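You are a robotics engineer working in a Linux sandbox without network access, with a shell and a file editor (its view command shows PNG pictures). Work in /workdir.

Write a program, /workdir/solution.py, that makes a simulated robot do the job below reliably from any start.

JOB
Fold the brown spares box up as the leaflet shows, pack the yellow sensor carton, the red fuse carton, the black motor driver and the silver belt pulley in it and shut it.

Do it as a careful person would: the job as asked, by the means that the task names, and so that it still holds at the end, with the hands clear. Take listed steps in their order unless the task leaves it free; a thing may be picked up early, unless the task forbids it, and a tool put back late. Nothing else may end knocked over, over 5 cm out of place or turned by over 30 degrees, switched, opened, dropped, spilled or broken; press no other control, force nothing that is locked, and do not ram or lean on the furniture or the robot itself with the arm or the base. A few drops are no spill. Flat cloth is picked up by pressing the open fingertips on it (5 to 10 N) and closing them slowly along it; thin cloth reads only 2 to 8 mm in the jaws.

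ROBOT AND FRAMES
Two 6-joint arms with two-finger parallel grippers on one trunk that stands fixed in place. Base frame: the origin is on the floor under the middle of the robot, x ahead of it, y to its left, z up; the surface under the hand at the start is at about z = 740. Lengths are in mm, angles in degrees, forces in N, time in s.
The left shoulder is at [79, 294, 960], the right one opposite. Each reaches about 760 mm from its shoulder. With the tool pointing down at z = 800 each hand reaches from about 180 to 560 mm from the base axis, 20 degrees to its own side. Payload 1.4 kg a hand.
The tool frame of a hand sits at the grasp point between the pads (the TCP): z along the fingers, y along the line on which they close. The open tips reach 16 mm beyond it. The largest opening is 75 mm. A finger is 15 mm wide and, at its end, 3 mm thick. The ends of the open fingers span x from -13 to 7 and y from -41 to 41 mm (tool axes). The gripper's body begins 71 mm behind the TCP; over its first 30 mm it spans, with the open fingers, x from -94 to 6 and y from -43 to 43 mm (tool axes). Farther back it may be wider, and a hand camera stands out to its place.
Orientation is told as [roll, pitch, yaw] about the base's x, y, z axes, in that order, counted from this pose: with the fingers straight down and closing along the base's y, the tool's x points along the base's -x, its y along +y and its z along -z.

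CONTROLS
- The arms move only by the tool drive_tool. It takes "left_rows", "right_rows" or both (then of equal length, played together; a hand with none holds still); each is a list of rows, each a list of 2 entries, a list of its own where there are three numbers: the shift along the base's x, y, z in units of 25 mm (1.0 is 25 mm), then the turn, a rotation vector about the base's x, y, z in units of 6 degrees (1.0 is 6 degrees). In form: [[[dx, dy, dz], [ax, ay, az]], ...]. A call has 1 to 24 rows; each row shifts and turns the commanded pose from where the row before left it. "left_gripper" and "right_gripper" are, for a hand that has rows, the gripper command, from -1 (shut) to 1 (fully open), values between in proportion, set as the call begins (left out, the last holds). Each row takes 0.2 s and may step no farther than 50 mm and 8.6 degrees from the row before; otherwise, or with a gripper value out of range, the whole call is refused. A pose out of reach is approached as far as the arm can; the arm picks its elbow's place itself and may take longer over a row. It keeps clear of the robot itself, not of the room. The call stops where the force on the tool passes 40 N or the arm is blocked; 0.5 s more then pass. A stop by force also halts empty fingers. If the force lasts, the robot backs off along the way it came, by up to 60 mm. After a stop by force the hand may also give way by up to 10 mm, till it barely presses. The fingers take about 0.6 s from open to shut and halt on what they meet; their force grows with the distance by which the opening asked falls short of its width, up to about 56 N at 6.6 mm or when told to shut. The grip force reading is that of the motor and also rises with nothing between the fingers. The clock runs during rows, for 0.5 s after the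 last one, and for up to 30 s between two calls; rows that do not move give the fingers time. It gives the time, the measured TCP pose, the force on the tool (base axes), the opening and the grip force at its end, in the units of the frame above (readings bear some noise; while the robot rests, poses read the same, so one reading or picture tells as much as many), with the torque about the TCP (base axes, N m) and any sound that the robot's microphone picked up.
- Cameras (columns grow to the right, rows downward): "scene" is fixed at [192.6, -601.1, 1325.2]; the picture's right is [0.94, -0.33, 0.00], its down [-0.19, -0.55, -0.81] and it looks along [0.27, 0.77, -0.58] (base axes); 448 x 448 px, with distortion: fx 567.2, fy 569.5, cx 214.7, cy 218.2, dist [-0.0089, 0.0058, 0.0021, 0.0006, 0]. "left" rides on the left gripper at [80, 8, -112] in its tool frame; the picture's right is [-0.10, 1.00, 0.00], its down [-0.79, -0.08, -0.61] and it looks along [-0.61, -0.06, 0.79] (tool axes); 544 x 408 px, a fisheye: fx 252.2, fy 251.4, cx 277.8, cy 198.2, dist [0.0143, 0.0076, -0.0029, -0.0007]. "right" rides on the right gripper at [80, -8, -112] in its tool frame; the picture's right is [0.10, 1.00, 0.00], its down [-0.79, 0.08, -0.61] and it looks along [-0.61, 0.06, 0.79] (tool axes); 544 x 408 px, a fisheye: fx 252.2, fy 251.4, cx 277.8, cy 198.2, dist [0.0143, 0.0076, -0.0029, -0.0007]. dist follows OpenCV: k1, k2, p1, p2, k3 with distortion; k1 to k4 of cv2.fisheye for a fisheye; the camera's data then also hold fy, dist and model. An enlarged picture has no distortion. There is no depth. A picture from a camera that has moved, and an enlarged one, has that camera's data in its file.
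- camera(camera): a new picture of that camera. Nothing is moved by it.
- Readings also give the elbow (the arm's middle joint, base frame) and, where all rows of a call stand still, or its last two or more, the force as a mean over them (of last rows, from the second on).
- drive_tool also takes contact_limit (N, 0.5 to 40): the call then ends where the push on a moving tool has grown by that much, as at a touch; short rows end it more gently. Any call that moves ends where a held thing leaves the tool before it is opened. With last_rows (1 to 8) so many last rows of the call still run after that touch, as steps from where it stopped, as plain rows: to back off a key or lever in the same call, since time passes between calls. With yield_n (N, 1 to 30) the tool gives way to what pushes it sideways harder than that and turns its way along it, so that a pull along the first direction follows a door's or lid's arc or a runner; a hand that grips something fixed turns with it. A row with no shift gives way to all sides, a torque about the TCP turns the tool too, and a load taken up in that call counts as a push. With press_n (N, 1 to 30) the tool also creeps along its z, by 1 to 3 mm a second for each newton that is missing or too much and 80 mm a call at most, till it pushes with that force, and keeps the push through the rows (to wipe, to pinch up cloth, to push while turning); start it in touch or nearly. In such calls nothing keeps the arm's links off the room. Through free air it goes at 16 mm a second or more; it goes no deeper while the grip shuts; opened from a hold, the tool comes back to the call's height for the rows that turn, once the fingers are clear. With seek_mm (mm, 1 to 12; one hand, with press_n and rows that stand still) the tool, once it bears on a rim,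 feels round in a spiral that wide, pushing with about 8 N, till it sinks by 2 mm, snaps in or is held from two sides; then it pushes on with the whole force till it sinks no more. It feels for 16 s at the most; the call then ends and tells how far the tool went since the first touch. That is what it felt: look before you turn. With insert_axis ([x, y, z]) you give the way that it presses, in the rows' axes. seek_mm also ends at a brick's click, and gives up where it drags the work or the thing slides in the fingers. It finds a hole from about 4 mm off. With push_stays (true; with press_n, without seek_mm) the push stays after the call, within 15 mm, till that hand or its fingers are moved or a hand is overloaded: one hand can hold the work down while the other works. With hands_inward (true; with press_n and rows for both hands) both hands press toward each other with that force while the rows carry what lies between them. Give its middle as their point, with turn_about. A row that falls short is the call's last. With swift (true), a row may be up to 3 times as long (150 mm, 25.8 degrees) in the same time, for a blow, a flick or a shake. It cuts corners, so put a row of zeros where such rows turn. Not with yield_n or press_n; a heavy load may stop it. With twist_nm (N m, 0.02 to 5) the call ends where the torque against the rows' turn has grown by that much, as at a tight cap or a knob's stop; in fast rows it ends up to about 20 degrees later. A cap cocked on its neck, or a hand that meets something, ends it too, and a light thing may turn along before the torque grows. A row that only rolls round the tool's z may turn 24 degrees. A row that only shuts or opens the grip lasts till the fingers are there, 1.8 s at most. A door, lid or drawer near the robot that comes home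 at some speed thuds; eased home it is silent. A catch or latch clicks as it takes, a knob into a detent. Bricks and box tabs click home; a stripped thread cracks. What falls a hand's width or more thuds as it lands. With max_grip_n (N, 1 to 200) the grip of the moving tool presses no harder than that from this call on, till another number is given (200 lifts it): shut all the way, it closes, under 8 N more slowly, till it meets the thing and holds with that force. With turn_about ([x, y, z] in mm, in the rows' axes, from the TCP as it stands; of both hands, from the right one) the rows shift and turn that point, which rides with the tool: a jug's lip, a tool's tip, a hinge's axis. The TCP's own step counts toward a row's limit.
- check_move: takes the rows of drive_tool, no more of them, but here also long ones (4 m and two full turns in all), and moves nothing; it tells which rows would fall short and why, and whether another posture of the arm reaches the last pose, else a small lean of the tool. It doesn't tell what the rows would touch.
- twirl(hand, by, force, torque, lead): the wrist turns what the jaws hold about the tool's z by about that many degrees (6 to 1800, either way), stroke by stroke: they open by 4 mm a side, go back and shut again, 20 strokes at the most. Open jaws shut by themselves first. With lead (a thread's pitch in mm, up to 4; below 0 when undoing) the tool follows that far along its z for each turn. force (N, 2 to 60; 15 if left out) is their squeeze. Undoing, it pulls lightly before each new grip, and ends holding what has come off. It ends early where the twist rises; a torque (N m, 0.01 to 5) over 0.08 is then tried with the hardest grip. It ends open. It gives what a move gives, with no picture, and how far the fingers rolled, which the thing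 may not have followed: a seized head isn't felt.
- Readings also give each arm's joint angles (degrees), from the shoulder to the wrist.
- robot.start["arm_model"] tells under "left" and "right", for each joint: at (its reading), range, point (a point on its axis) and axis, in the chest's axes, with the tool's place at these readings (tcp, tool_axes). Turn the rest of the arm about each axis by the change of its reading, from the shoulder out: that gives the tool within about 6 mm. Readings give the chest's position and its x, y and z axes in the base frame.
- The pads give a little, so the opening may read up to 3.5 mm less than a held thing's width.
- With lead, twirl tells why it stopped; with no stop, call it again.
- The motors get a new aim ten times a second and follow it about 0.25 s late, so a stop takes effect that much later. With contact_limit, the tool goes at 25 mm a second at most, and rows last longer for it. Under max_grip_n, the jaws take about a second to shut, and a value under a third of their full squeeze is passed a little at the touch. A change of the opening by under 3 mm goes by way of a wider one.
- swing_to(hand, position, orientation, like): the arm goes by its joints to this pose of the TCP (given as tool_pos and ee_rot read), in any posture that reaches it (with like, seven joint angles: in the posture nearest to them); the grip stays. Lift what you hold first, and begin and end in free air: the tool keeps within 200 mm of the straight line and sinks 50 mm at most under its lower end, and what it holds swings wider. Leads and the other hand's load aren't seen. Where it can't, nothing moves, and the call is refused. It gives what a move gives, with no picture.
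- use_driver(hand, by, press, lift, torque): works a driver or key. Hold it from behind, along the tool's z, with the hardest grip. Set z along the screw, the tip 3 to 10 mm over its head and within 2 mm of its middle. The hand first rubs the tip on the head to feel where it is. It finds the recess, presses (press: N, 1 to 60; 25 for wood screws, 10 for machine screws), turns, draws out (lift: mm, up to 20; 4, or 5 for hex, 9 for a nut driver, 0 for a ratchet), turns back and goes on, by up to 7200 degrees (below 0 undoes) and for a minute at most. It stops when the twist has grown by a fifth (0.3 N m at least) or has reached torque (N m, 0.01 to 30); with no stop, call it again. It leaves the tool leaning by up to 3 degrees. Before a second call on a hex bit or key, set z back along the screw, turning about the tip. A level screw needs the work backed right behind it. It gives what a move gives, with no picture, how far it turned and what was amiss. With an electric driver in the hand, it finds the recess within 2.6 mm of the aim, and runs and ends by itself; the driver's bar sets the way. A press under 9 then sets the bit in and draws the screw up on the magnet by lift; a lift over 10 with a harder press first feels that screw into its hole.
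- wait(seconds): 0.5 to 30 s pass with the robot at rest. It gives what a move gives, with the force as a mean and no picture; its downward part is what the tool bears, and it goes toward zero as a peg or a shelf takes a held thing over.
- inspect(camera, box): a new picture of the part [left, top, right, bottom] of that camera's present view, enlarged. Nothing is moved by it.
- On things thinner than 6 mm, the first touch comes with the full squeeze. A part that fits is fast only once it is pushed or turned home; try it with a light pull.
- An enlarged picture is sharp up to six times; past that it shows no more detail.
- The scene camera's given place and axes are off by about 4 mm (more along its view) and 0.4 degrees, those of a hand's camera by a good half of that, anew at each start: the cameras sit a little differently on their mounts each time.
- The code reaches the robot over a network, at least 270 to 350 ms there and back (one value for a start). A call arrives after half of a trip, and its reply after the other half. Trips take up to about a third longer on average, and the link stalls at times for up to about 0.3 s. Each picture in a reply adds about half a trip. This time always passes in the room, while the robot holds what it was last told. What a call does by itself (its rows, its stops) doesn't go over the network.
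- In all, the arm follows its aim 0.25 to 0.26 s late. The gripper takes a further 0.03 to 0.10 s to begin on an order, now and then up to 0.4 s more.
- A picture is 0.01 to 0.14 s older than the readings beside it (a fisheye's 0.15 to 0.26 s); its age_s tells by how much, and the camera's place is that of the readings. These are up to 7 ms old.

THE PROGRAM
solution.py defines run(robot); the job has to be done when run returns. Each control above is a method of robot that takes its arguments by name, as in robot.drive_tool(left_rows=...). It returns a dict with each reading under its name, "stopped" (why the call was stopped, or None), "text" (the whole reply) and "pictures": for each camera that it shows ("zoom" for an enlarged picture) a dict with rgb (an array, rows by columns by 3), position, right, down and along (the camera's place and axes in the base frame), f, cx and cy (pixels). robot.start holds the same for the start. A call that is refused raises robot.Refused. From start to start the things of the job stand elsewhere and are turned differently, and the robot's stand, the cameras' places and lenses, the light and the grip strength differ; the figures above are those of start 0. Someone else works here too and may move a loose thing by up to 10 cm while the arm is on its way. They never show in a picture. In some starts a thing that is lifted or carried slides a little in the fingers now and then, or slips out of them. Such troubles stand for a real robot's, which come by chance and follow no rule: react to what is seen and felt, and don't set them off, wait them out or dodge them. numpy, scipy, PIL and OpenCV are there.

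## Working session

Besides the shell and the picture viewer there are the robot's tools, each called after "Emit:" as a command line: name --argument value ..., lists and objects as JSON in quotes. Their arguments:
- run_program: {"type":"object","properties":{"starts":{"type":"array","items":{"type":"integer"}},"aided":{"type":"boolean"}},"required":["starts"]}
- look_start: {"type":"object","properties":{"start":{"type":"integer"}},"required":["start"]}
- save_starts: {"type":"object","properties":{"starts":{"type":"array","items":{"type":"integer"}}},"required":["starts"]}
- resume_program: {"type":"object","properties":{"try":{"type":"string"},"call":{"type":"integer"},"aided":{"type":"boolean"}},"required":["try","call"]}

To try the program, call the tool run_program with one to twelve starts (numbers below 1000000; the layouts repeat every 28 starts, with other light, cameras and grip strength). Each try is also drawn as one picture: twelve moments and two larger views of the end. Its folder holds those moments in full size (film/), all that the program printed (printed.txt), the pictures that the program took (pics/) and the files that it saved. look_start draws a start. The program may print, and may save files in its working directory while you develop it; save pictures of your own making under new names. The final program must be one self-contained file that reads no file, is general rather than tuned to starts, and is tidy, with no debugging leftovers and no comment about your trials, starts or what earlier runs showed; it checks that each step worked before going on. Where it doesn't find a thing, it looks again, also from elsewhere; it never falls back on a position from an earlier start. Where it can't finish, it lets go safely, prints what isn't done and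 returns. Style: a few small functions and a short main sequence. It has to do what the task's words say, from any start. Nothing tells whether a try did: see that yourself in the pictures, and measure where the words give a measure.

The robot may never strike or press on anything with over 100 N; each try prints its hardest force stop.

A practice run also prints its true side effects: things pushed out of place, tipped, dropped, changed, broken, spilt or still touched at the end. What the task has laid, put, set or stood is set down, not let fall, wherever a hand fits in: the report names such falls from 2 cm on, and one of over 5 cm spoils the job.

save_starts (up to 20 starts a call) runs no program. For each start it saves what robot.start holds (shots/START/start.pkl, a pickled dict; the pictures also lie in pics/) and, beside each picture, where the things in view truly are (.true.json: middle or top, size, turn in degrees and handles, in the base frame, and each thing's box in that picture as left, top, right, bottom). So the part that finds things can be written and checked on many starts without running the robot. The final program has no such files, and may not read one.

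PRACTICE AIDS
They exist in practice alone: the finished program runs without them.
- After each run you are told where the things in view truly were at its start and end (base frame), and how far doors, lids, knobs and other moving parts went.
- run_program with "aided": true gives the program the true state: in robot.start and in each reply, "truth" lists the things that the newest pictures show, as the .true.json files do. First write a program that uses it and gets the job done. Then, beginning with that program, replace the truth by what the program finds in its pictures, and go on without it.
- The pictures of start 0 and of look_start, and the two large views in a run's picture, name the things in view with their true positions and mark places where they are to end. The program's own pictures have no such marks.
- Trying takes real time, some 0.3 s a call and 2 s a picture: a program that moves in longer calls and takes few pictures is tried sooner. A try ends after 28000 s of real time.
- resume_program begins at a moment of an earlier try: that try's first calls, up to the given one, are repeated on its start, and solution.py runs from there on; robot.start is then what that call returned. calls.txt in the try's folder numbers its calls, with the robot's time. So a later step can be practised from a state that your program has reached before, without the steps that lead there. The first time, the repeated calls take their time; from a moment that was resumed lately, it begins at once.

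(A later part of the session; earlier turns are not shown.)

View /workdir/runs/116_start22/film.png

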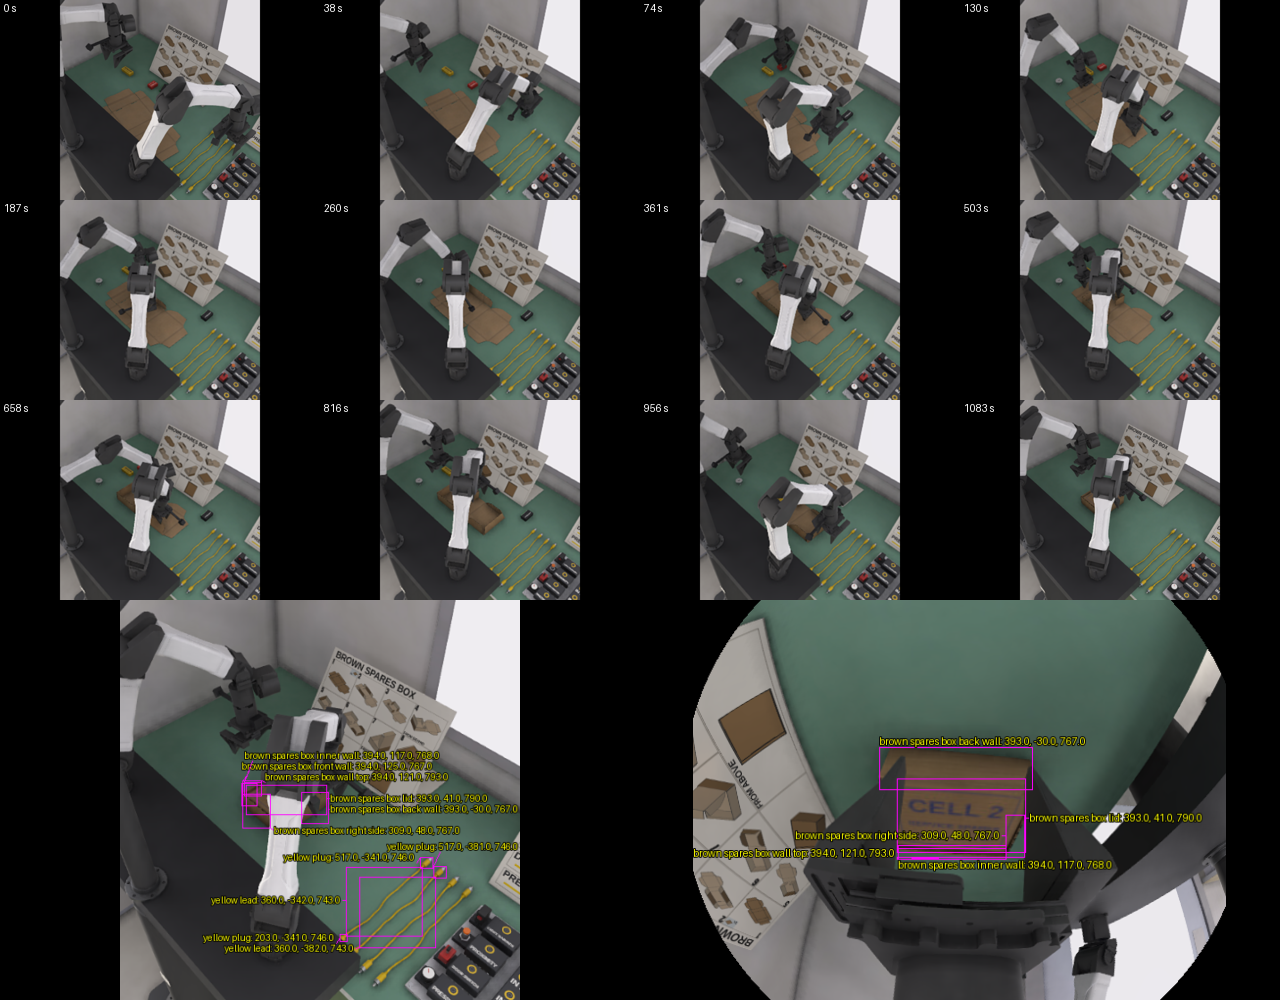

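View /workdir/runs/116_start23/film.png

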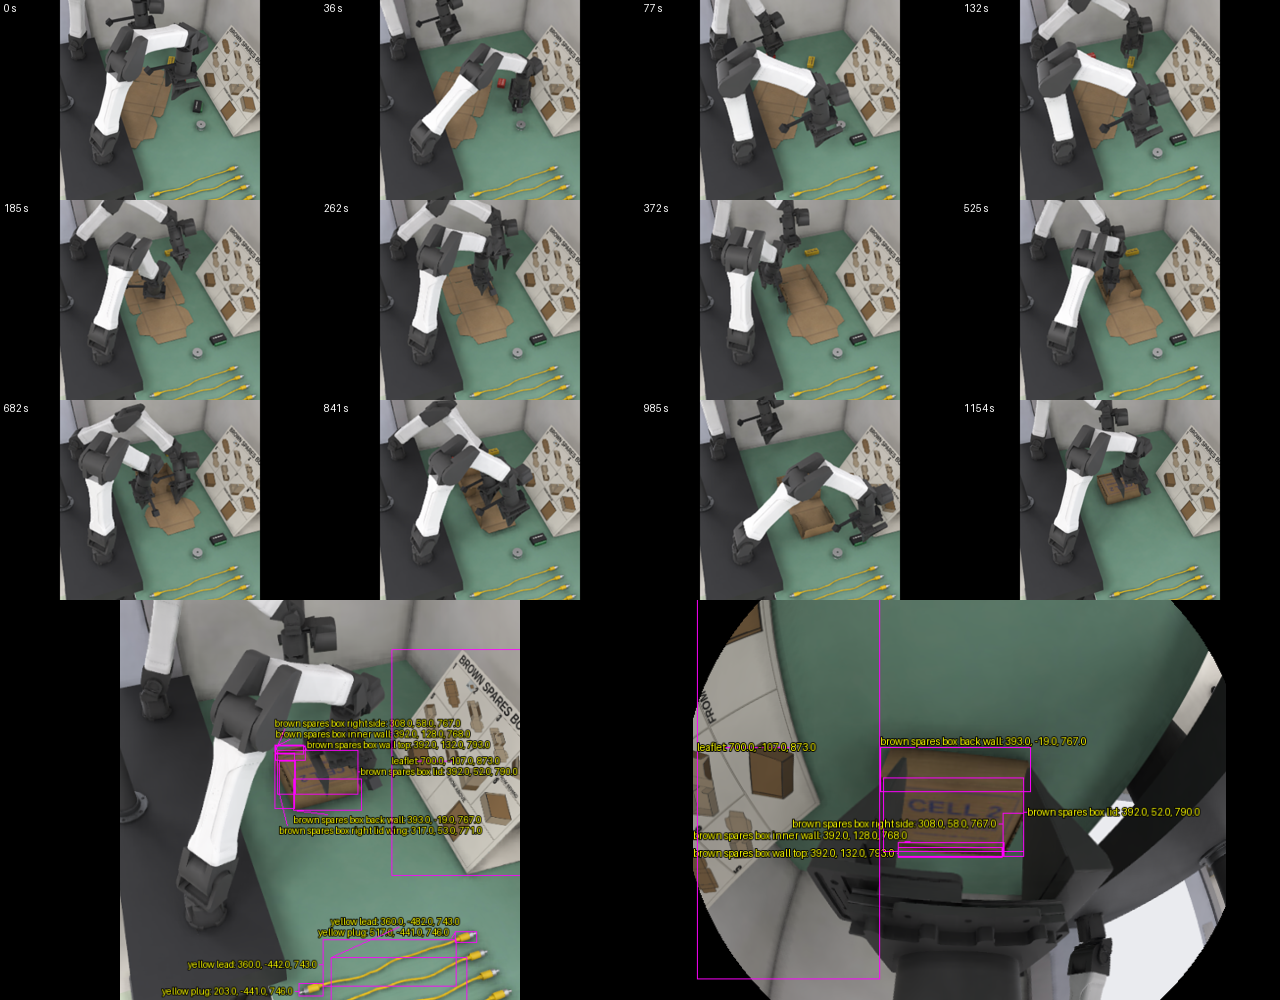

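View /workdir/runs/116_start24/film.png

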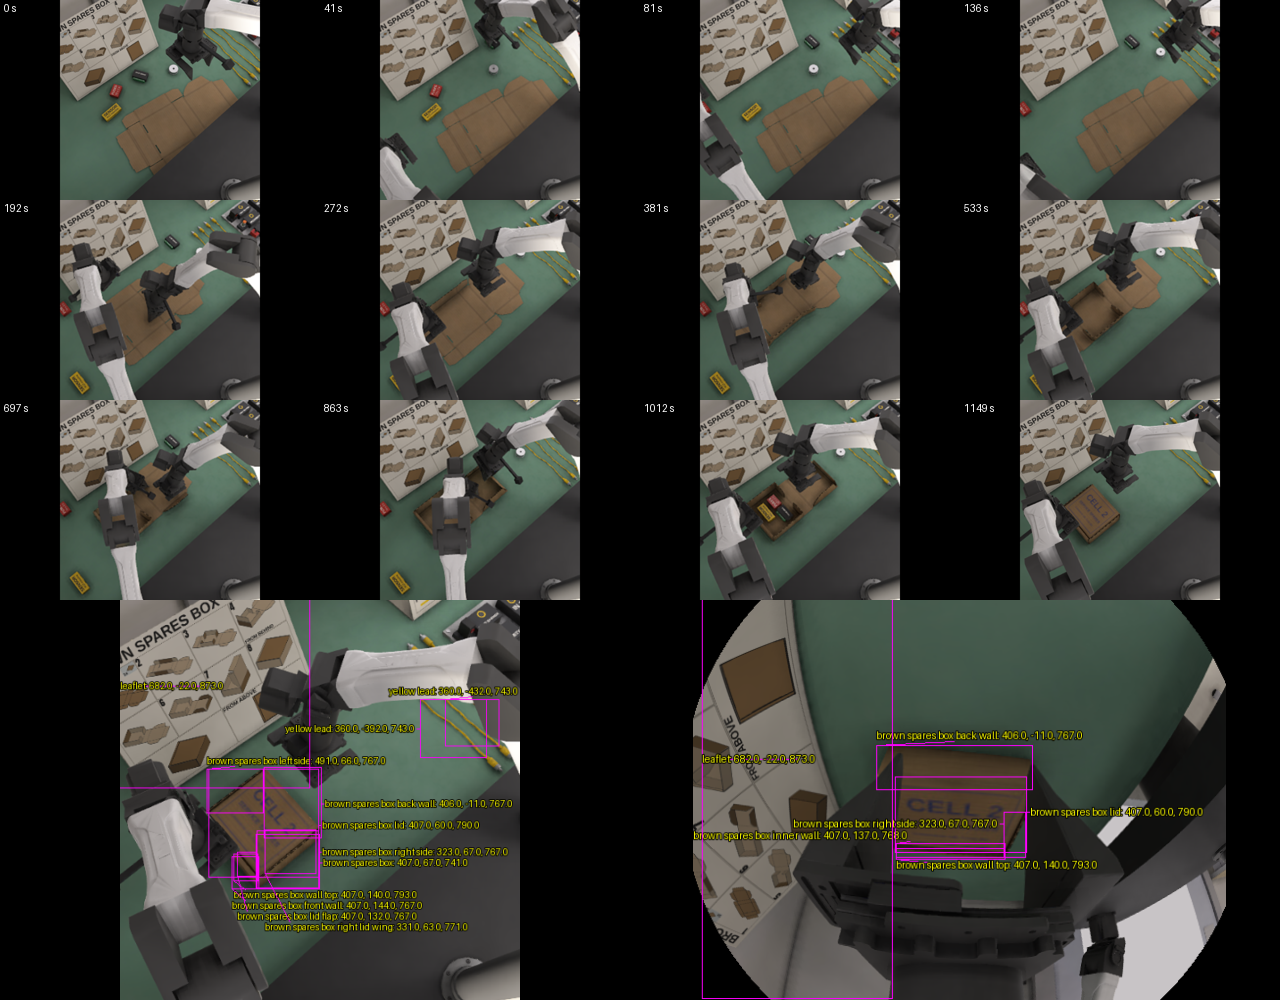

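View /workdir/runs/116_start25/film.png

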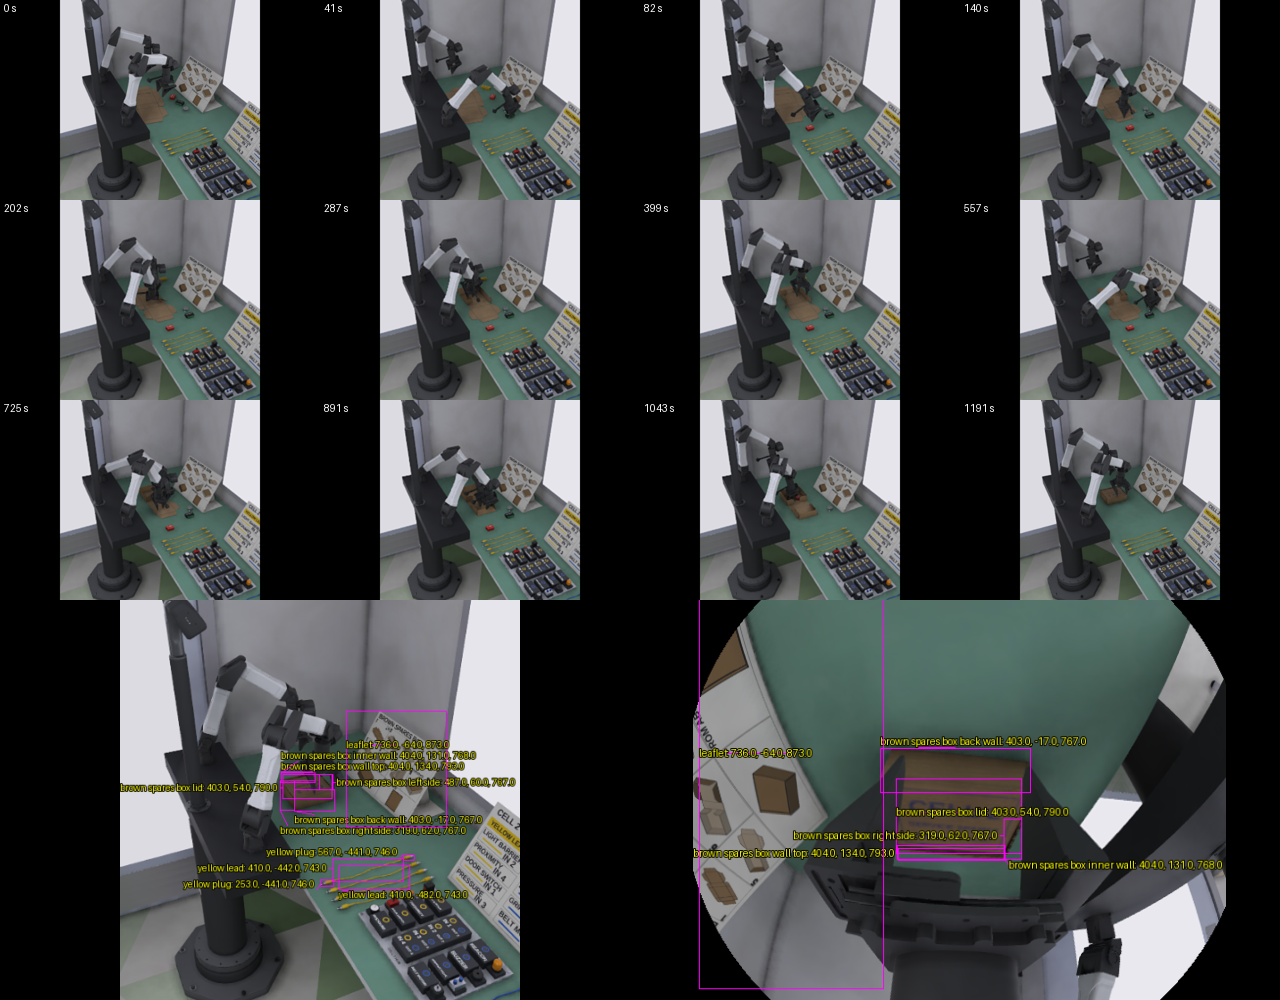

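Emit:
run_program --starts '[26,27,104,131,161,205]'

```text
start 26: the program ran to its end; ended at 997 s after 725 calls; force stops 0; side effects: none; picture: runs/117_start26/film.png
truly, at the start (base frame, mm): brown spares box middle [337.0, 22.0, 741.0], turned 163.0 degrees; yellow sensor carton middle [505.0, 258.0, 750.0], turned -53.0 degrees; brown spares box inside top [337.0, 20.0, 743.0], turned 163.0 degrees; red fuse carton middle [547.0, 163.0, 750.0], turned -76.0 degrees; black motor driver middle [511.0, -3.0, 749.0], turned -82.0 degrees; silver belt pulley middle [545.0, -115.0, 750.0], turned 52.0 degrees; brown spares box back wall middle [307.0, -76.0, 741.0], turned to -0.0 degrees (shut 90.0, open 0.0); brown spares box right back ear middle [202.0, -43.0, 741.0], turned to 0.0 degrees (shut 90.0, open 0.0); brown spares box lid middle [278.0, -168.0, 741.0], turned to 0.0 degrees (shut 90.0, open 0.0); brown spares box right lid wing middle [182.0, -142.0, 741.0], turned to 0.0 degrees (shut 90.0, open 0.0); brown spares box right front ear middle [263.0, 152.0, 741.0], turned to -0.0 degrees (shut 90.0, open 0.0); brown spares box right side middle [232.0, 54.0, 741.0], turned to -0.0 degrees (shut 90.0, open 0.0); brown spares box left back ear middle [411.0, -108.0, 741.0], turned to 0.0 degrees (shut 90.0, open 0.0); brown spares box left lid wing middle [371.0, -201.0, 741.0], turned to 0.0 degrees (shut 90.0, open 0.0); brown spares box wall top middle [376.0, 147.0, 741.0], turned to -0.0 degrees (shut 90.0, open 0.0); brown spares box inner wall middle [385.0, 174.0, 741.0], turned to -0.0 degrees (shut 90.0, open 0.0)
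truly, at the end (base frame, mm): brown spares box middle [412.0, 68.0, 741.0], turned 180.0 degrees; yellow sensor carton middle [505.0, 258.0, 750.0], turned -53.0 degrees; brown spares box inside top [412.0, 66.0, 743.0], turned 180.0 degrees; red fuse carton middle [585.0, 293.0, 750.0], turned -3.0 degrees; black motor driver middle [311.0, 368.0, 749.0], turned 2.0 degrees; silver belt pulley middle [596.0, -191.0, 750.0], turned 51.0 degrees; brown spares box inner wall middle [412.0, 153.0, 797.0], turned to 73.4 degrees (shut 90.0, open 0.0); brown spares box right front ear middle [356.0, 143.0, 769.0], turned to 85.6 degrees (shut 90.0, open 0.0); brown spares box wall top middle [412.0, 176.0, 785.0], turned to 34.0 degrees (shut 90.0, open 0.0); brown spares box right lid wing middle [312.0, -134.0, 742.0], turned to 0.2 degrees (shut 90.0, open 0.0); brown spares box front wall middle [412.0, 160.0, 762.0], turned to 52.1 degrees (shut 90.0, open 0.0); brown spares box right side middle [327.0, 68.0, 767.0], turned to 86.6 degrees (shut 90.0, open 0.0); brown spares box lid middle [411.0, -131.0, 742.0], turned to -0.0 degrees (shut 90.0, open 0.0); brown spares box right back ear middle [354.0, -1.0, 769.0], turned to 99.4 degrees (shut 90.0, open 0.0); brown spares box lid flap middle [411.0, -224.0, 742.0], turned to 0.0 degrees (shut 90.0, open 0.0); brown spares box left front ear middle [471.0, 142.0, 771.0], turned to 87.5 degrees (shut 90.0, open 0.0)
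truly, parts that move: brown spares box back wall turns from 90 (shut) to 0 (open) degrees: -0 at the start, -2.1 to 3.6 on the way, 0 at the end; brown spares box right back ear turns from 90 (shut) to 0 (open) degrees: 0 at the start, -25.7 to 172.1 on the way, 99.4 at the end; brown spares box lid turns from 90 (shut) to 0 (open) degrees: 0 at the start, -0.5 to 1.6 on the way, -0 at the end; brown spares box right lid wing turns from 90 (shut) to 0 (open) degrees: 0 at the start, 0 to 0.2 on the way, 0.2 at the end; brown spares box right front ear turns from 90 (shut) to 0 (open) degrees: -0 at the start, -25.7 to 146.8 on the way, 85.6 at the end; brown spares box right side turns from 90 (shut) to 0 (open) degrees: -0 at the start, -0 to 145.9 on the way, 86.6 at the end; brown spares box left back ear turns from 90 (shut) to 0 (open) degrees: 0 at the start, -6.7 to 172.1 on the way, 93.1 at the end; brown spares box left lid wing turns from 90 (shut) to 0 (open) degrees: 0 at the start, 0 to 0.4 on the way, 0.3 at the end
Done: far side wall up
Done: near side wall up
Done: front ears in
Done: back ears in
Trouble: the front wall's tabs do not hold
Trouble: the front wall's tabs do not hold
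Trouble: the front wall's tabs do not hold
Trouble: the front wall's tabs do not hold
Not done: front wall rolled over, near wing up, far wing up, flap up, yellow sensor carton packed, red fuse carton packed, black motor driver packed, silver belt pulley packed, parts checked, lid shut, hands clear

start 27: the program ran to its end; ended at 1136 s after 768 calls; force stops 0; side effects: none; picture: runs/117_start27/film.png
truly, at the start (base frame, mm): brown spares box middle [369.0, 23.0, 741.0], turned 170.0 degrees; yellow sensor carton middle [437.0, 324.0, 750.0], turned -109.0 degrees; brown spares box inside top [369.0, 21.0, 743.0], turned 170.0 degrees; red fuse carton middle [523.0, 203.0, 750.0], turned 17.0 degrees; black motor driver middle [559.0, -30.0, 749.0], turned -64.0 degrees; silver belt pulley middle [561.0, -210.0, 750.0], turned 61.0 degrees; brown spares box back wall middle [351.0, -78.0, 741.0], turned to -0.0 degrees (shut 90.0, open 0.0); brown spares box inner wall middle [398.0, 180.0, 741.0], turned to -0.0 degrees (shut 90.0, open 0.0); brown spares box wall top middle [393.0, 152.0, 741.0], turned to -0.0 degrees (shut 90.0, open 0.0); brown spares box right back ear middle [243.0, -57.0, 741.0], turned to 0.0 degrees (shut 90.0, open 0.0); brown spares box lid middle [334.0, -173.0, 741.0], turned to 0.0 degrees (shut 90.0, open 0.0); brown spares box front wall middle [388.0, 124.0, 741.0], turned to -0.0 degrees (shut 90.0, open 0.0); brown spares box right front ear middle [280.0, 144.0, 741.0], turned to -0.0 degrees (shut 90.0, open 0.0); brown spares box right lid wing middle [236.0, -158.0, 741.0], turned to 0.0 degrees (shut 90.0, open 0.0); brown spares box left back ear middle [459.0, -97.0, 741.0], turned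 to 0.0 degrees (shut 90.0, open 0.0); brown spares box right side middle [261.0, 43.0, 741.0], turned to -0.0 degrees (shut 90.0, open 0.0)
truly, at the end (base frame, mm): brown spares box middle [398.0, 62.0, 741.0], turned 180.0 degrees; brown spares box wall top middle [398.0, 135.0, 793.0], turned to 80.9 degrees (shut 90.0, open 0.0); brown spares box front wall middle [398.0, 139.0, 767.0], turned to 89.5 degrees (shut 90.0, open 0.0); brown spares box back wall middle [398.0, -16.0, 767.0], turned to 87.9 degrees (shut 90.0, open 0.0); brown spares box inner wall middle [398.0, 132.0, 768.0], turned to 98.2 degrees (shut 90.0, open 0.0); brown spares box lid flap middle [398.0, 127.0, 766.0], turned to 85.5 degrees (shut 90.0, open 0.0); brown spares box right back ear middle [342.0, -10.0, 767.0], turned to 92.4 degrees (shut 90.0, open 0.0); brown spares box lid middle [398.0, 55.0, 790.0], turned to 94.4 degrees (shut 90.0, open 0.0); brown spares box right lid wing middle [323.0, 58.0, 770.0], turned to 102.3 degrees (shut 90.0, open 0.0); brown spares box right side middle [314.0, 62.0, 767.0], turned to 89.8 degrees (shut 90.0, open 0.0); brown spares box left side middle [482.0, 62.0, 767.0], turned to 89.8 degrees (shut 90.0, open 0.0); yellow lead middle [410.0, -342.0, 743.0]; yellow plug middle [253.0, -341.0, 746.0], turned -90.0 degrees; yellow lead middle [410.0, -382.0, 743.0]; yellow plug middle [567.0, -341.0, 746.0], turned -90.0 degrees; leaflet middle [722.0, 118.0, 873.0], turned -87.0 degrees
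truly, parts that move: brown spares box back wall turns from 90 (shut) to 0 (open) degrees: -0 at the start, -1.6 to 90.6 on the way, 87.9 at the end; brown spares box inner wall turns from 90 (shut) to 0 (open) degrees: -0 at the start, -1.7 to 108.7 on the way, 98.2 at the end; brown spares box wall top turns from 90 (shut) to 0 (open) degrees: -0 at the start, -0.3 to 98.4 on the way, 80.9 at the end; brown spares box right back ear turns from 90 (shut) to 0 (open) degrees: 0 at the start, -33.3 to 172 on the way, 92.4 at the end; brown spares box lid turns from 90 (shut) to 0 (open) degrees: 0 at the start, -0.2 to 94.4 on the way, 94.4 at the end; brown spares box front wall turns from 90 (shut) to 0 (open) degrees: -0 at the start, -0.4 to 90.7 on the way, 89.5 at the end; brown spares box right front ear turns from 90 (shut) to 0 (open) degrees: -0 at the start, -33.4 to 145.1 on the way, 89.6 at the end; brown spares box right lid wing turns from 90 (shut) to 0 (open) degrees: 0 at the start, 0 to 172 on the way, 102.3 at the end
Done: far side wall up
Done: near side wall up
Done: front ears in
Done: back ears in
Done: front wall rolled over
Done: near wing up
Done: far wing up
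Done: flap up
Done: yellow sensor carton packed
Done: red fuse carton packed
Done: black motor driver packed
Done: silver belt pulley packed
Done: parts checked
Done: lid shut
Done: hands clear

start 104: the program ran to its end; ended at 1100 s after 763 calls; force stops 0; side effects: none; picture: runs/117_start104/film.png
truly, at the start (base frame, mm): brown spares box middle [365.0, 19.0, 741.0], turned 153.0 degrees; yellow sensor carton middle [574.0, 256.0, 750.0], turned 117.0 degrees; brown spares box inside top [364.0, 18.0, 743.0], turned 153.0 degrees; red fuse carton middle [563.0, 110.0, 750.0], turned -57.0 degrees; black motor driver middle [573.0, -118.0, 749.0], turned 139.0 degrees; silver belt pulley middle [440.0, -230.0, 750.0], turned -51.0 degrees; brown spares box right front ear middle [314.0, 161.0, 741.0], turned to -0.0 degrees (shut 90.0, open 0.0); brown spares box lid middle [274.0, -158.0, 741.0], turned to 0.0 degrees (shut 90.0, open 0.0); brown spares box right side middle [267.0, 70.0, 741.0], turned to -0.0 degrees (shut 90.0, open 0.0); brown spares box back wall middle [318.0, -72.0, 741.0], turned to -0.0 degrees (shut 90.0, open 0.0); brown spares box left lid wing middle [361.0, -206.0, 741.0], turned to 0.0 degrees (shut 90.0, open 0.0); brown spares box front wall middle [412.0, 110.0, 741.0], turned to -0.0 degrees (shut 90.0, open 0.0); brown spares box left back ear middle [416.0, -121.0, 741.0], turned to 0.0 degrees (shut 90.0, open 0.0); brown spares box wall top middle [425.0, 136.0, 741.0], turned to -0.0 degrees (shut 90.0, open 0.0); brown spares box right lid wing middle [184.0, -115.0, 741.0], turned to 0.0 degrees (shut 90.0, open 0.0); brown spares box lid flap middle [232.0, -240.0, 741.0], turned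 to 0.0 degrees (shut 90.0, open 0.0)
truly, at the end (base frame, mm): brown spares box middle [404.0, 55.0, 741.0], turned 180.0 degrees; brown spares box wall top middle [404.0, 128.0, 793.0], turned to 81.2 degrees (shut 90.0, open 0.0); brown spares box front wall middle [404.0, 132.0, 767.0], turned to 89.5 degrees (shut 90.0, open 0.0); brown spares box inner wall middle [404.0, 125.0, 768.0], turned to 97.9 degrees (shut 90.0, open 0.0); brown spares box back wall middle [404.0, -23.0, 767.0], turned to 88.3 degrees (shut 90.0, open 0.0); brown spares box lid flap middle [404.0, 120.0, 767.0], turned to 86.5 degrees (shut 90.0, open 0.0); brown spares box right back ear middle [348.0, -16.0, 767.0], turned to 95.2 degrees (shut 90.0, open 0.0); brown spares box lid middle [404.0, 48.0, 790.0], turned to 93.3 degrees (shut 90.0, open 0.0); brown spares box right lid wing middle [329.0, 51.0, 771.0], turned to 102.2 degrees (shut 90.0, open 0.0); brown spares box right side middle [320.0, 55.0, 767.0], turned to 89.8 degrees (shut 90.0, open 0.0); brown spares box left side middle [488.0, 55.0, 767.0], turned to 89.8 degrees (shut 90.0, open 0.0); leaflet middle [746.0, 15.0, 873.0], turned -84.0 degrees; yellow lead middle [410.0, -442.0, 743.0]; yellow plug middle [253.0, -441.0, 746.0], turned -90.0 degrees; yellow plug middle [567.0, -441.0, 746.0], turned -90.0 degrees; yellow lead middle [410.0, -482.0, 743.0]
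truly, parts that move: brown spares box right front ear turns from 90 (shut) to 0 (open) degrees: -0 at the start, -27.2 to 145.7 on the way, 89.6 at the end; brown spares box lid turns from 90 (shut) to 0 (open) degrees: 0 at the start, -0.1 to 93.3 on the way, 93.3 at the end; brown spares box right side turns from 90 (shut) to 0 (open) degrees: -0 at the start, -0 to 146.3 on the way, 89.8 at the end; brown spares box back wall turns from 90 (shut) to 0 (open) degrees: -0 at the start, -1 to 90.8 on the way, 88.3 at the end; brown spares box left lid wing turns from 90 (shut) to 0 (open) degrees: 0 at the start, 0 to 172 on the way, 101.8 at the end; brown spares box front wall turns from 90 (shut) to 0 (open) degrees: -0 at the start, -0.7 to 90.7 on the way, 89.5 at the end; brown spares box left back ear turns from 90 (shut) to 0 (open) degrees: 0 at the start, -18.3 to 172.1 on the way, 95.2 at the end; brown spares box wall top turns from 90 (shut) to 0 (open) degrees: -0 at the start, -0.4 to 98.6 on the way, 81.2 at the end
Done: far side wall up
Done: near side wall up
Done: front ears in
Done: back ears in
Done: front wall rolled over
Done: near wing up
Done: far wing up
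Done: flap up
Done: yellow sensor carton packed
Done: red fuse carton packed
Done: black motor driver packed
Done: silver belt pulley packed
Done: parts checked
Done: lid shut
Done: hands clear

start 131: the program ran to its end; ended at 1026 s after 681 calls; force stops 0; side effects: none; picture: runs/117_start131/film.png
truly, at the start (base frame, mm): brown spares box middle [416.0, 80.0, 741.0], turned 174.0 degrees; yellow sensor carton middle [625.0, 171.0, 750.0], turned 166.0 degrees; brown spares box inside top [415.0, 79.0, 743.0], turned 174.0 degrees; red fuse carton middle [631.0, 46.0, 750.0], turned -90.0 degrees; black motor driver middle [611.0, -39.0, 749.0], turned -137.0 degrees; silver belt pulley middle [569.0, -194.0, 750.0], turned 176.0 degrees; brown spares box right side middle [306.0, 92.0, 741.0], turned to -0.0 degrees (shut 90.0, open 0.0); brown spares box right front ear middle [318.0, 194.0, 741.0], turned to -0.0 degrees (shut 90.0, open 0.0); yellow plug middle [303.0, -431.0, 746.0], turned -90.0 degrees; yellow plug middle [303.0, -471.0, 746.0], turned -90.0 degrees; yellow plug middle [303.0, -391.0, 746.0], turned -90.0 degrees; yellow plug middle [303.0, -511.0, 746.0], turned -90.0 degrees; brown spares box front wall middle [427.0, 182.0, 741.0], turned to -0.0 degrees (shut 90.0, open 0.0); brown spares box right back ear middle [296.0, -9.0, 741.0], turned to 0.0 degrees (shut 90.0, open 0.0); brown spares box wall top middle [430.0, 211.0, 741.0], turned to -0.0 degrees (shut 90.0, open 0.0); brown spares box inner wall middle [433.0, 239.0, 741.0], turned to -0.0 degrees (shut 90.0, open 0.0)
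truly, at the end (base frame, mm): brown spares box middle [411.0, 66.0, 741.0], turned -180.0 degrees; brown spares box wall top middle [410.0, 139.0, 793.0], turned to 80.4 degrees (shut 90.0, open 0.0); brown spares box front wall middle [410.0, 143.0, 767.0], turned to 89.5 degrees (shut 90.0, open 0.0); brown spares box back wall middle [411.0, -12.0, 767.0], turned to 88.1 degrees (shut 90.0, open 0.0); brown spares box inner wall middle [410.0, 136.0, 768.0], turned to 98.7 degrees (shut 90.0, open 0.0); brown spares box lid flap middle [410.0, 131.0, 767.0], turned to 86.4 degrees (shut 90.0, open 0.0); brown spares box right back ear middle [355.0, -5.0, 767.0], turned to 94.3 degrees (shut 90.0, open 0.0); brown spares box lid middle [411.0, 59.0, 790.0], turned to 93.4 degrees (shut 90.0, open 0.0); brown spares box right lid wing middle [335.0, 62.0, 771.0], turned to 102.2 degrees (shut 90.0, open 0.0); brown spares box right side middle [327.0, 65.0, 767.0], turned to 89.8 degrees (shut 90.0, open 0.0); brown spares box left side middle [495.0, 66.0, 767.0], turned to 89.8 degrees (shut 90.0, open 0.0); yellow lead middle [460.0, -392.0, 743.0]; yellow plug middle [303.0, -391.0, 746.0], turned -90.0 degrees; yellow lead middle [460.0, -432.0, 743.0]; yellow plug middle [303.0, -431.0, 746.0], turned -90.0 degrees; yellow plug middle [617.0, -391.0, 746.0], turned -90.0 degrees
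truly, parts that move: brown spares box right side turns from 90 (shut) to 0 (open) degrees: -0 at the start, -0 to 145.3 on the way, 89.8 at the end; brown spares box right front ear turns from 90 (shut) to 0 (open) degrees: -0 at the start, -24.1 to 146 on the way, 89.6 at the end; brown spares box front wall turns from 90 (shut) to 0 (open) degrees: -0 at the start, -0.8 to 91.1 on the way, 89.5 at the end; brown spares box right back ear turns from 90 (shut) to 0 (open) degrees: 0 at the start, -24 to 172.1 on the way, 94.3 at the end; brown spares box wall top turns from 90 (shut) to 0 (open) degrees: -0 at the start, -0.3 to 96.7 on the way, 80.4 at the end; brown spares box inner wall turns from 90 (shut) to 0 (open) degrees: -0 at the start, -1.5 to 107 on the way, 98.7 at the end; brown spares box right lid wing turns from 90 (shut) to 0 (open) degrees: 0 at the start, 0 to 172 on the way, 102.2 at the end; brown spares box lid turns from 90 (shut) to 0 (open) degrees: 0 at the start, -0.1 to 93.4 on the way, 93.4 at the end
Done: far side wall up
Done: near side wall up
Done: front ears in
Done: back ears in
Done: front wall rolled over
Done: near wing up
Done: far wing up
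Done: flap up
Done: yellow sensor carton packed
Done: red fuse carton packed
Done: black motor driver packed
Done: silver belt pulley packed
Done: parts checked
Done: lid shut
Done: hands clear

start 161: the program ran to its end; ended at 1256 s after 786 calls; force stops 0; side effects: none; picture: runs/117_start161/film.png
truly, at the start (base frame, mm): brown spares box middle [282.0, 43.0, 741.0], turned -163.0 degrees; yellow sensor carton middle [517.0, 126.0, 750.0], turned 108.0 degrees; brown spares box inside top [282.0, 41.0, 743.0], turned -163.0 degrees; red fuse carton middle [467.0, 233.0, 750.0], turned 5.0 degrees; black motor driver middle [519.0, -34.0, 749.0], turned 73.0 degrees; silver belt pulley middle [527.0, -157.0, 750.0], turned -88.0 degrees; brown spares box lid middle [340.0, -148.0, 741.0], turned to 0.0 degrees (shut 90.0, open 0.0); brown spares box back wall middle [312.0, -55.0, 741.0], turned to -0.0 degrees (shut 90.0, open 0.0); brown spares box right lid wing middle [246.0, -179.0, 741.0], turned to 0.0 degrees (shut 90.0, open 0.0); brown spares box right back ear middle [207.0, -86.0, 741.0], turned to 0.0 degrees (shut 90.0, open 0.0); brown spares box left lid wing middle [435.0, -122.0, 741.0], turned to 0.0 degrees (shut 90.0, open 0.0); brown spares box lid flap middle [366.0, -236.0, 741.0], turned to 0.0 degrees (shut 90.0, open 0.0); brown spares box left back ear middle [416.0, -23.0, 741.0], turned to 0.0 degrees (shut 90.0, open 0.0); brown spares box right side middle [177.0, 11.0, 741.0], turned to 0.0 degrees (shut 90.0, open 0.0); brown spares box front wall middle [252.0, 141.0, 741.0], turned to -0.0 degrees (shut 90.0, open 0.0); brown spares box left front ear middle [357.0, 173.0, 741.0], turned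 to -0.0 degrees (shut 90.0, open 0.0)
truly, at the end (base frame, mm): brown spares box middle [401.0, 49.0, 741.0], turned -180.0 degrees; brown spares box wall top middle [400.0, 122.0, 793.0], turned to 80.5 degrees (shut 90.0, open 0.0); brown spares box front wall middle [400.0, 126.0, 767.0], turned to 89.5 degrees (shut 90.0, open 0.0); brown spares box back wall middle [401.0, -29.0, 767.0], turned to 88.1 degrees (shut 90.0, open 0.0); brown spares box inner wall middle [400.0, 118.0, 768.0], turned to 98.6 degrees (shut 90.0, open 0.0); brown spares box lid flap middle [400.0, 114.0, 767.0], turned to 86.1 degrees (shut 90.0, open 0.0); brown spares box right back ear middle [345.0, -23.0, 767.0], turned to 93.6 degrees (shut 90.0, open 0.0); brown spares box lid middle [401.0, 42.0, 790.0], turned to 93.8 degrees (shut 90.0, open 0.0); brown spares box right lid wing middle [325.0, 44.0, 771.0], turned to 102.6 degrees (shut 90.0, open 0.0); brown spares box left side middle [485.0, 49.0, 767.0], turned to 89.7 degrees (shut 90.0, open 0.0); brown spares box right side middle [317.0, 48.0, 767.0], turned to 89.8 degrees (shut 90.0, open 0.0); yellow lead middle [360.0, -392.0, 743.0]; leaflet middle [684.0, 40.0, 873.0], turned -90.0 degrees; yellow plug middle [517.0, -391.0, 746.0], turned -90.0 degrees; yellow lead middle [360.0, -432.0, 743.0]; yellow plug middle [517.0, -431.0, 746.0], turned -90.0 degrees
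truly, parts that move: brown spares box lid turns from 90 (shut) to 0 (open) degrees: 0 at the start, -0.2 to 93.8 on the way, 93.8 at the end; brown spares box back wall turns from 90 (shut) to 0 (open) degrees: -0 at the start, -2.3 to 90.8 on the way, 88.1 at the end; brown spares box right lid wing turns from 90 (shut) to 0 (open) degrees: 0 at the start, 0 to 172 on the way, 102.6 at the end; brown spares box right back ear turns from 90 (shut) to 0 (open) degrees: 0 at the start, -31.4 to 172.1 on the way, 93.6 at the end; brown spares box left lid wing turns from 90 (shut) to 0 (open) degrees: 0 at the start, 0 to 172 on the way, 102.6 at the end; brown spares box lid flap turns from 90 (shut) to 0 (open) degrees: 0 at the start, 0 to 172 on the way, 86.1 at the end; brown spares box left back ear turns from 90 (shut) to 0 (open) degrees: 0 at the start, -76.7 to 172.1 on the way, 92.1 at the end; brown spares box right side turns from 90 (shut) to 0 (open) degrees: 0 at the start, 0 to 147.8 on the way, 89.8 at the end
Done: far side wall up
Done: near side wall up
Done: front ears in
Done: back ears in
Done: front wall rolled over
Done: near wing up
Done: far wing up
Done: flap up
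Done: yellow sensor carton packed
Done: red fuse carton packed
Done: black motor driver packed
Done: silver belt pulley packed
Done: parts checked
Done: lid shut
Done: hands clear

start 205: the program ran to its end; ended at 1045 s after 731 calls; force stops 0; side effects: none; picture: runs/117_start205/film.png
truly, at the start (base frame, mm): brown spares box middle [354.0, 125.0, 741.0], turned 170.0 degrees; yellow sensor carton middle [570.0, 225.0, 750.0], turned 67.0 degrees; brown spares box inside top [354.0, 123.0, 743.0], turned 170.0 degrees; red fuse carton middle [559.0, 81.0, 750.0], turned -37.0 degrees; black motor driver middle [539.0, -67.0, 749.0], turned -92.0 degrees; silver belt pulley middle [473.0, -204.0, 750.0], turned 125.0 degrees; brown spares box front wall middle [371.0, 225.0, 741.0], turned to -0.0 degrees (shut 90.0, open 0.0); brown spares box wall top middle [376.0, 254.0, 741.0], turned to -0.0 degrees (shut 90.0, open 0.0); yellow lead middle [410.0, -462.0, 743.0]; brown spares box right front ear middle [263.0, 244.0, 741.0], turned to -0.0 degrees (shut 90.0, open 0.0); brown spares box inner wall middle [381.0, 282.0, 741.0], turned to -0.0 degrees (shut 90.0, open 0.0); yellow lead middle [410.0, -422.0, 743.0]; yellow plug middle [253.0, -461.0, 746.0], turned -90.0 degrees; brown spares box right side middle [246.0, 143.0, 741.0], turned to -0.0 degrees (shut 90.0, open 0.0); yellow plug middle [253.0, -421.0, 746.0], turned -90.0 degrees; yellow lead middle [410.0, -382.0, 743.0]
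truly, at the end (base frame, mm): brown spares box middle [394.0, 65.0, 741.0], turned 180.0 degrees; brown spares box wall top middle [394.0, 138.0, 793.0], turned to 80.8 degrees (shut 90.0, open 0.0); brown spares box front wall middle [394.0, 142.0, 767.0], turned to 89.5 degrees (shut 90.0, open 0.0); brown spares box back wall middle [393.0, -13.0, 767.0], turned to 88.0 degrees (shut 90.0, open 0.0); brown spares box inner wall middle [394.0, 135.0, 768.0], turned to 98.3 degrees (shut 90.0, open 0.0); brown spares box lid flap middle [394.0, 130.0, 767.0], turned to 86.0 degrees (shut 90.0, open 0.0); brown spares box right back ear middle [338.0, -6.0, 767.0], turned to 93.4 degrees (shut 90.0, open 0.0); brown spares box lid middle [394.0, 58.0, 790.0], turned to 93.9 degrees (shut 90.0, open 0.0); brown spares box right lid wing middle [318.0, 61.0, 771.0], turned to 102.4 degrees (shut 90.0, open 0.0); brown spares box left side middle [478.0, 65.0, 767.0], turned to 89.8 degrees (shut 90.0, open 0.0); brown spares box right side middle [310.0, 65.0, 767.0], turned to 89.8 degrees (shut 90.0, open 0.0); yellow lead middle [409.0, -336.0, 743.0]; yellow plug middle [253.0, -343.0, 747.0], turned -89.0 degrees; yellow lead middle [410.0, -382.0, 743.0]; yellow plug middle [565.0, -338.0, 747.0], turned -97.0 degrees; yellow plug middle [253.0, -381.0, 746.0], turned -90.0 degrees
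truly, parts that move: brown spares box front wall turns from 90 (shut) to 0 (open) degrees: -0 at the start, -1.9 to 90.8 on the way, 89.5 at the end; brown spares box wall top turns from 90 (shut) to 0 (open) degrees: -0 at the start, -0.3 to 98.1 on the way, 80.8 at the end; brown spares box right front ear turns from 90 (shut) to 0 (open) degrees: -0 at the start, -29.7 to 147 on the way, 89.6 at the end; brown spares box inner wall turns from 90 (shut) to 0 (open) degrees: -0 at the start, -2.1 to 111.2 on the way, 98.3 at the end; brown spares box right side turns from 90 (shut) to 0 (open) degrees: -0 at the start, -0 to 147.5 on the way, 89.8 at the end; brown spares box left front ear turns from 90 (shut) to 0 (open) degrees: -0 at the start, -10 to 149.3 on the way, 89.6 at the end; brown spares box lid flap turns from 90 (shut) to 0 (open) degrees: 0 at the start, 0 to 172 on the way, 86 at the end; brown spares box lid turns from 90 (shut) to 0 (open) degrees: 0 at the start, -0.3 to 93.9 on the way, 93.9 at the end
Done: far side wall up
Done: near side wall up
Done: front ears in
Done: back ears in
Done: front wall rolled over
Done: near wing up
Done: far wing up
Done: flap up
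Done: yellow sensor carton packed
Done: red fuse carton packed
Done: black motor driver packed
Done: silver belt pulley packed
Done: parts checked
Done: lid shut
Done: hands clear
```

View /workdir/runs/117_start26/film.png

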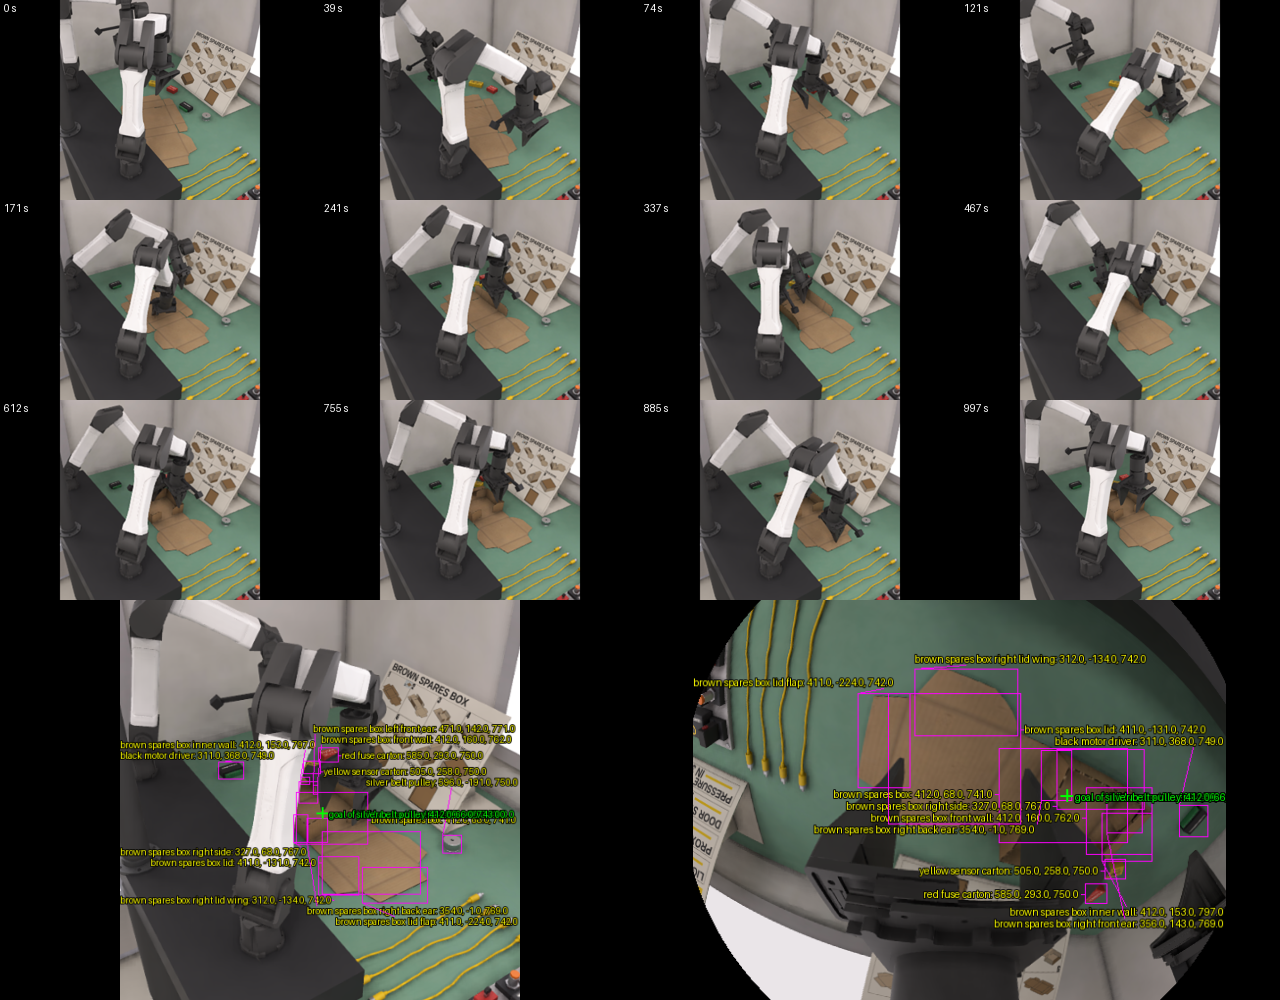

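```bash
cd /workdir && ls runs/117_start26 && ls runs/117_start26/pics | tail -60 | tr '\n' ' ' && head -5 runs/117_start26/calls.txt && cat mont.py && cat dev/full_solution.py && ls dev
```

```text
calls.txt
film
film.png
pics
printed.txt
solution.py
401_left.json 401_left.png 402_right.json 402_right.png 405_right.json 405_right.png 408_left.json 408_left.png 421_left.json 421_left.png 429_left.json 429_left.png 487_left.json 487_left.png 505_left.json 505_left.png 506_right.json 506_right.png 509_left.json 509_left.png 510_right.json 510_right.png 513_left.json 513_left.png 518_left.json 518_left.png 577_left.json 577_left.png 595_left.json 595_left.png 596_right.json 596_right.png 599_left.json 599_left.png 600_right.json 600_right.png 603_left.json 603_left.png 608_left.json 608_left.png 667_left.json 667_left.png 684_left.json 684_left.png 685_right.json 685_right.png 688_left.json 688_left.png 689_right.json 689_right.png 699_left.json 699_left.png 700_right.json 700_right.png 703_left.json 703_left.png 708_left.json 708_left.png 766_left.json 766_left.png 1 1.1 s swing_to
2 2.2 s swing_to
3 2.5 s camera
4 4.3 s camera
5 5.0 s check_move
#!/usr/bin/env python3
"""mont.py cols scale files... -> tmp/a.png"""
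import sys, os
from PIL import Image, ImageDraw
cols=int(sys.argv[1]); sc=float(sys.argv[2]); fs=sys.argv[3:]
ims=[Image.open(f).convert('RGB') for f in fs]
w=int(max(i.size[0] for i in ims)*sc); h=int(max(i.size[1] for i in ims)*sc)
rows=(len(ims)+cols-1)//cols
M=Image.new('RGB',(w*cols,h*rows))
for k,(f,im) in enumerate(zip(fs,ims)):
    im=im.resize((int(im.size[0]*sc),int(im.size[1]*sc)),Image.LANCZOS)
    ImageDraw.Draw(im).text((3,2),os.path.basename(f)[:-4],fill=(255,255,0))
    M.paste(im,((k%cols)*w,(k//cols)*h))
M.save('/workdir/tmp/a.png')
import sys; sys.path.insert(0,'/workdir/dev')
from dbg import *
def run(robot): full(robot)
__pycache__
base.py
coll.py
core.py
dbg.py
full_solution.py
kin.py
lidtest.py
mc.py
off.py
prytest.py
rig.py
spheres.pkl
vis.py
```

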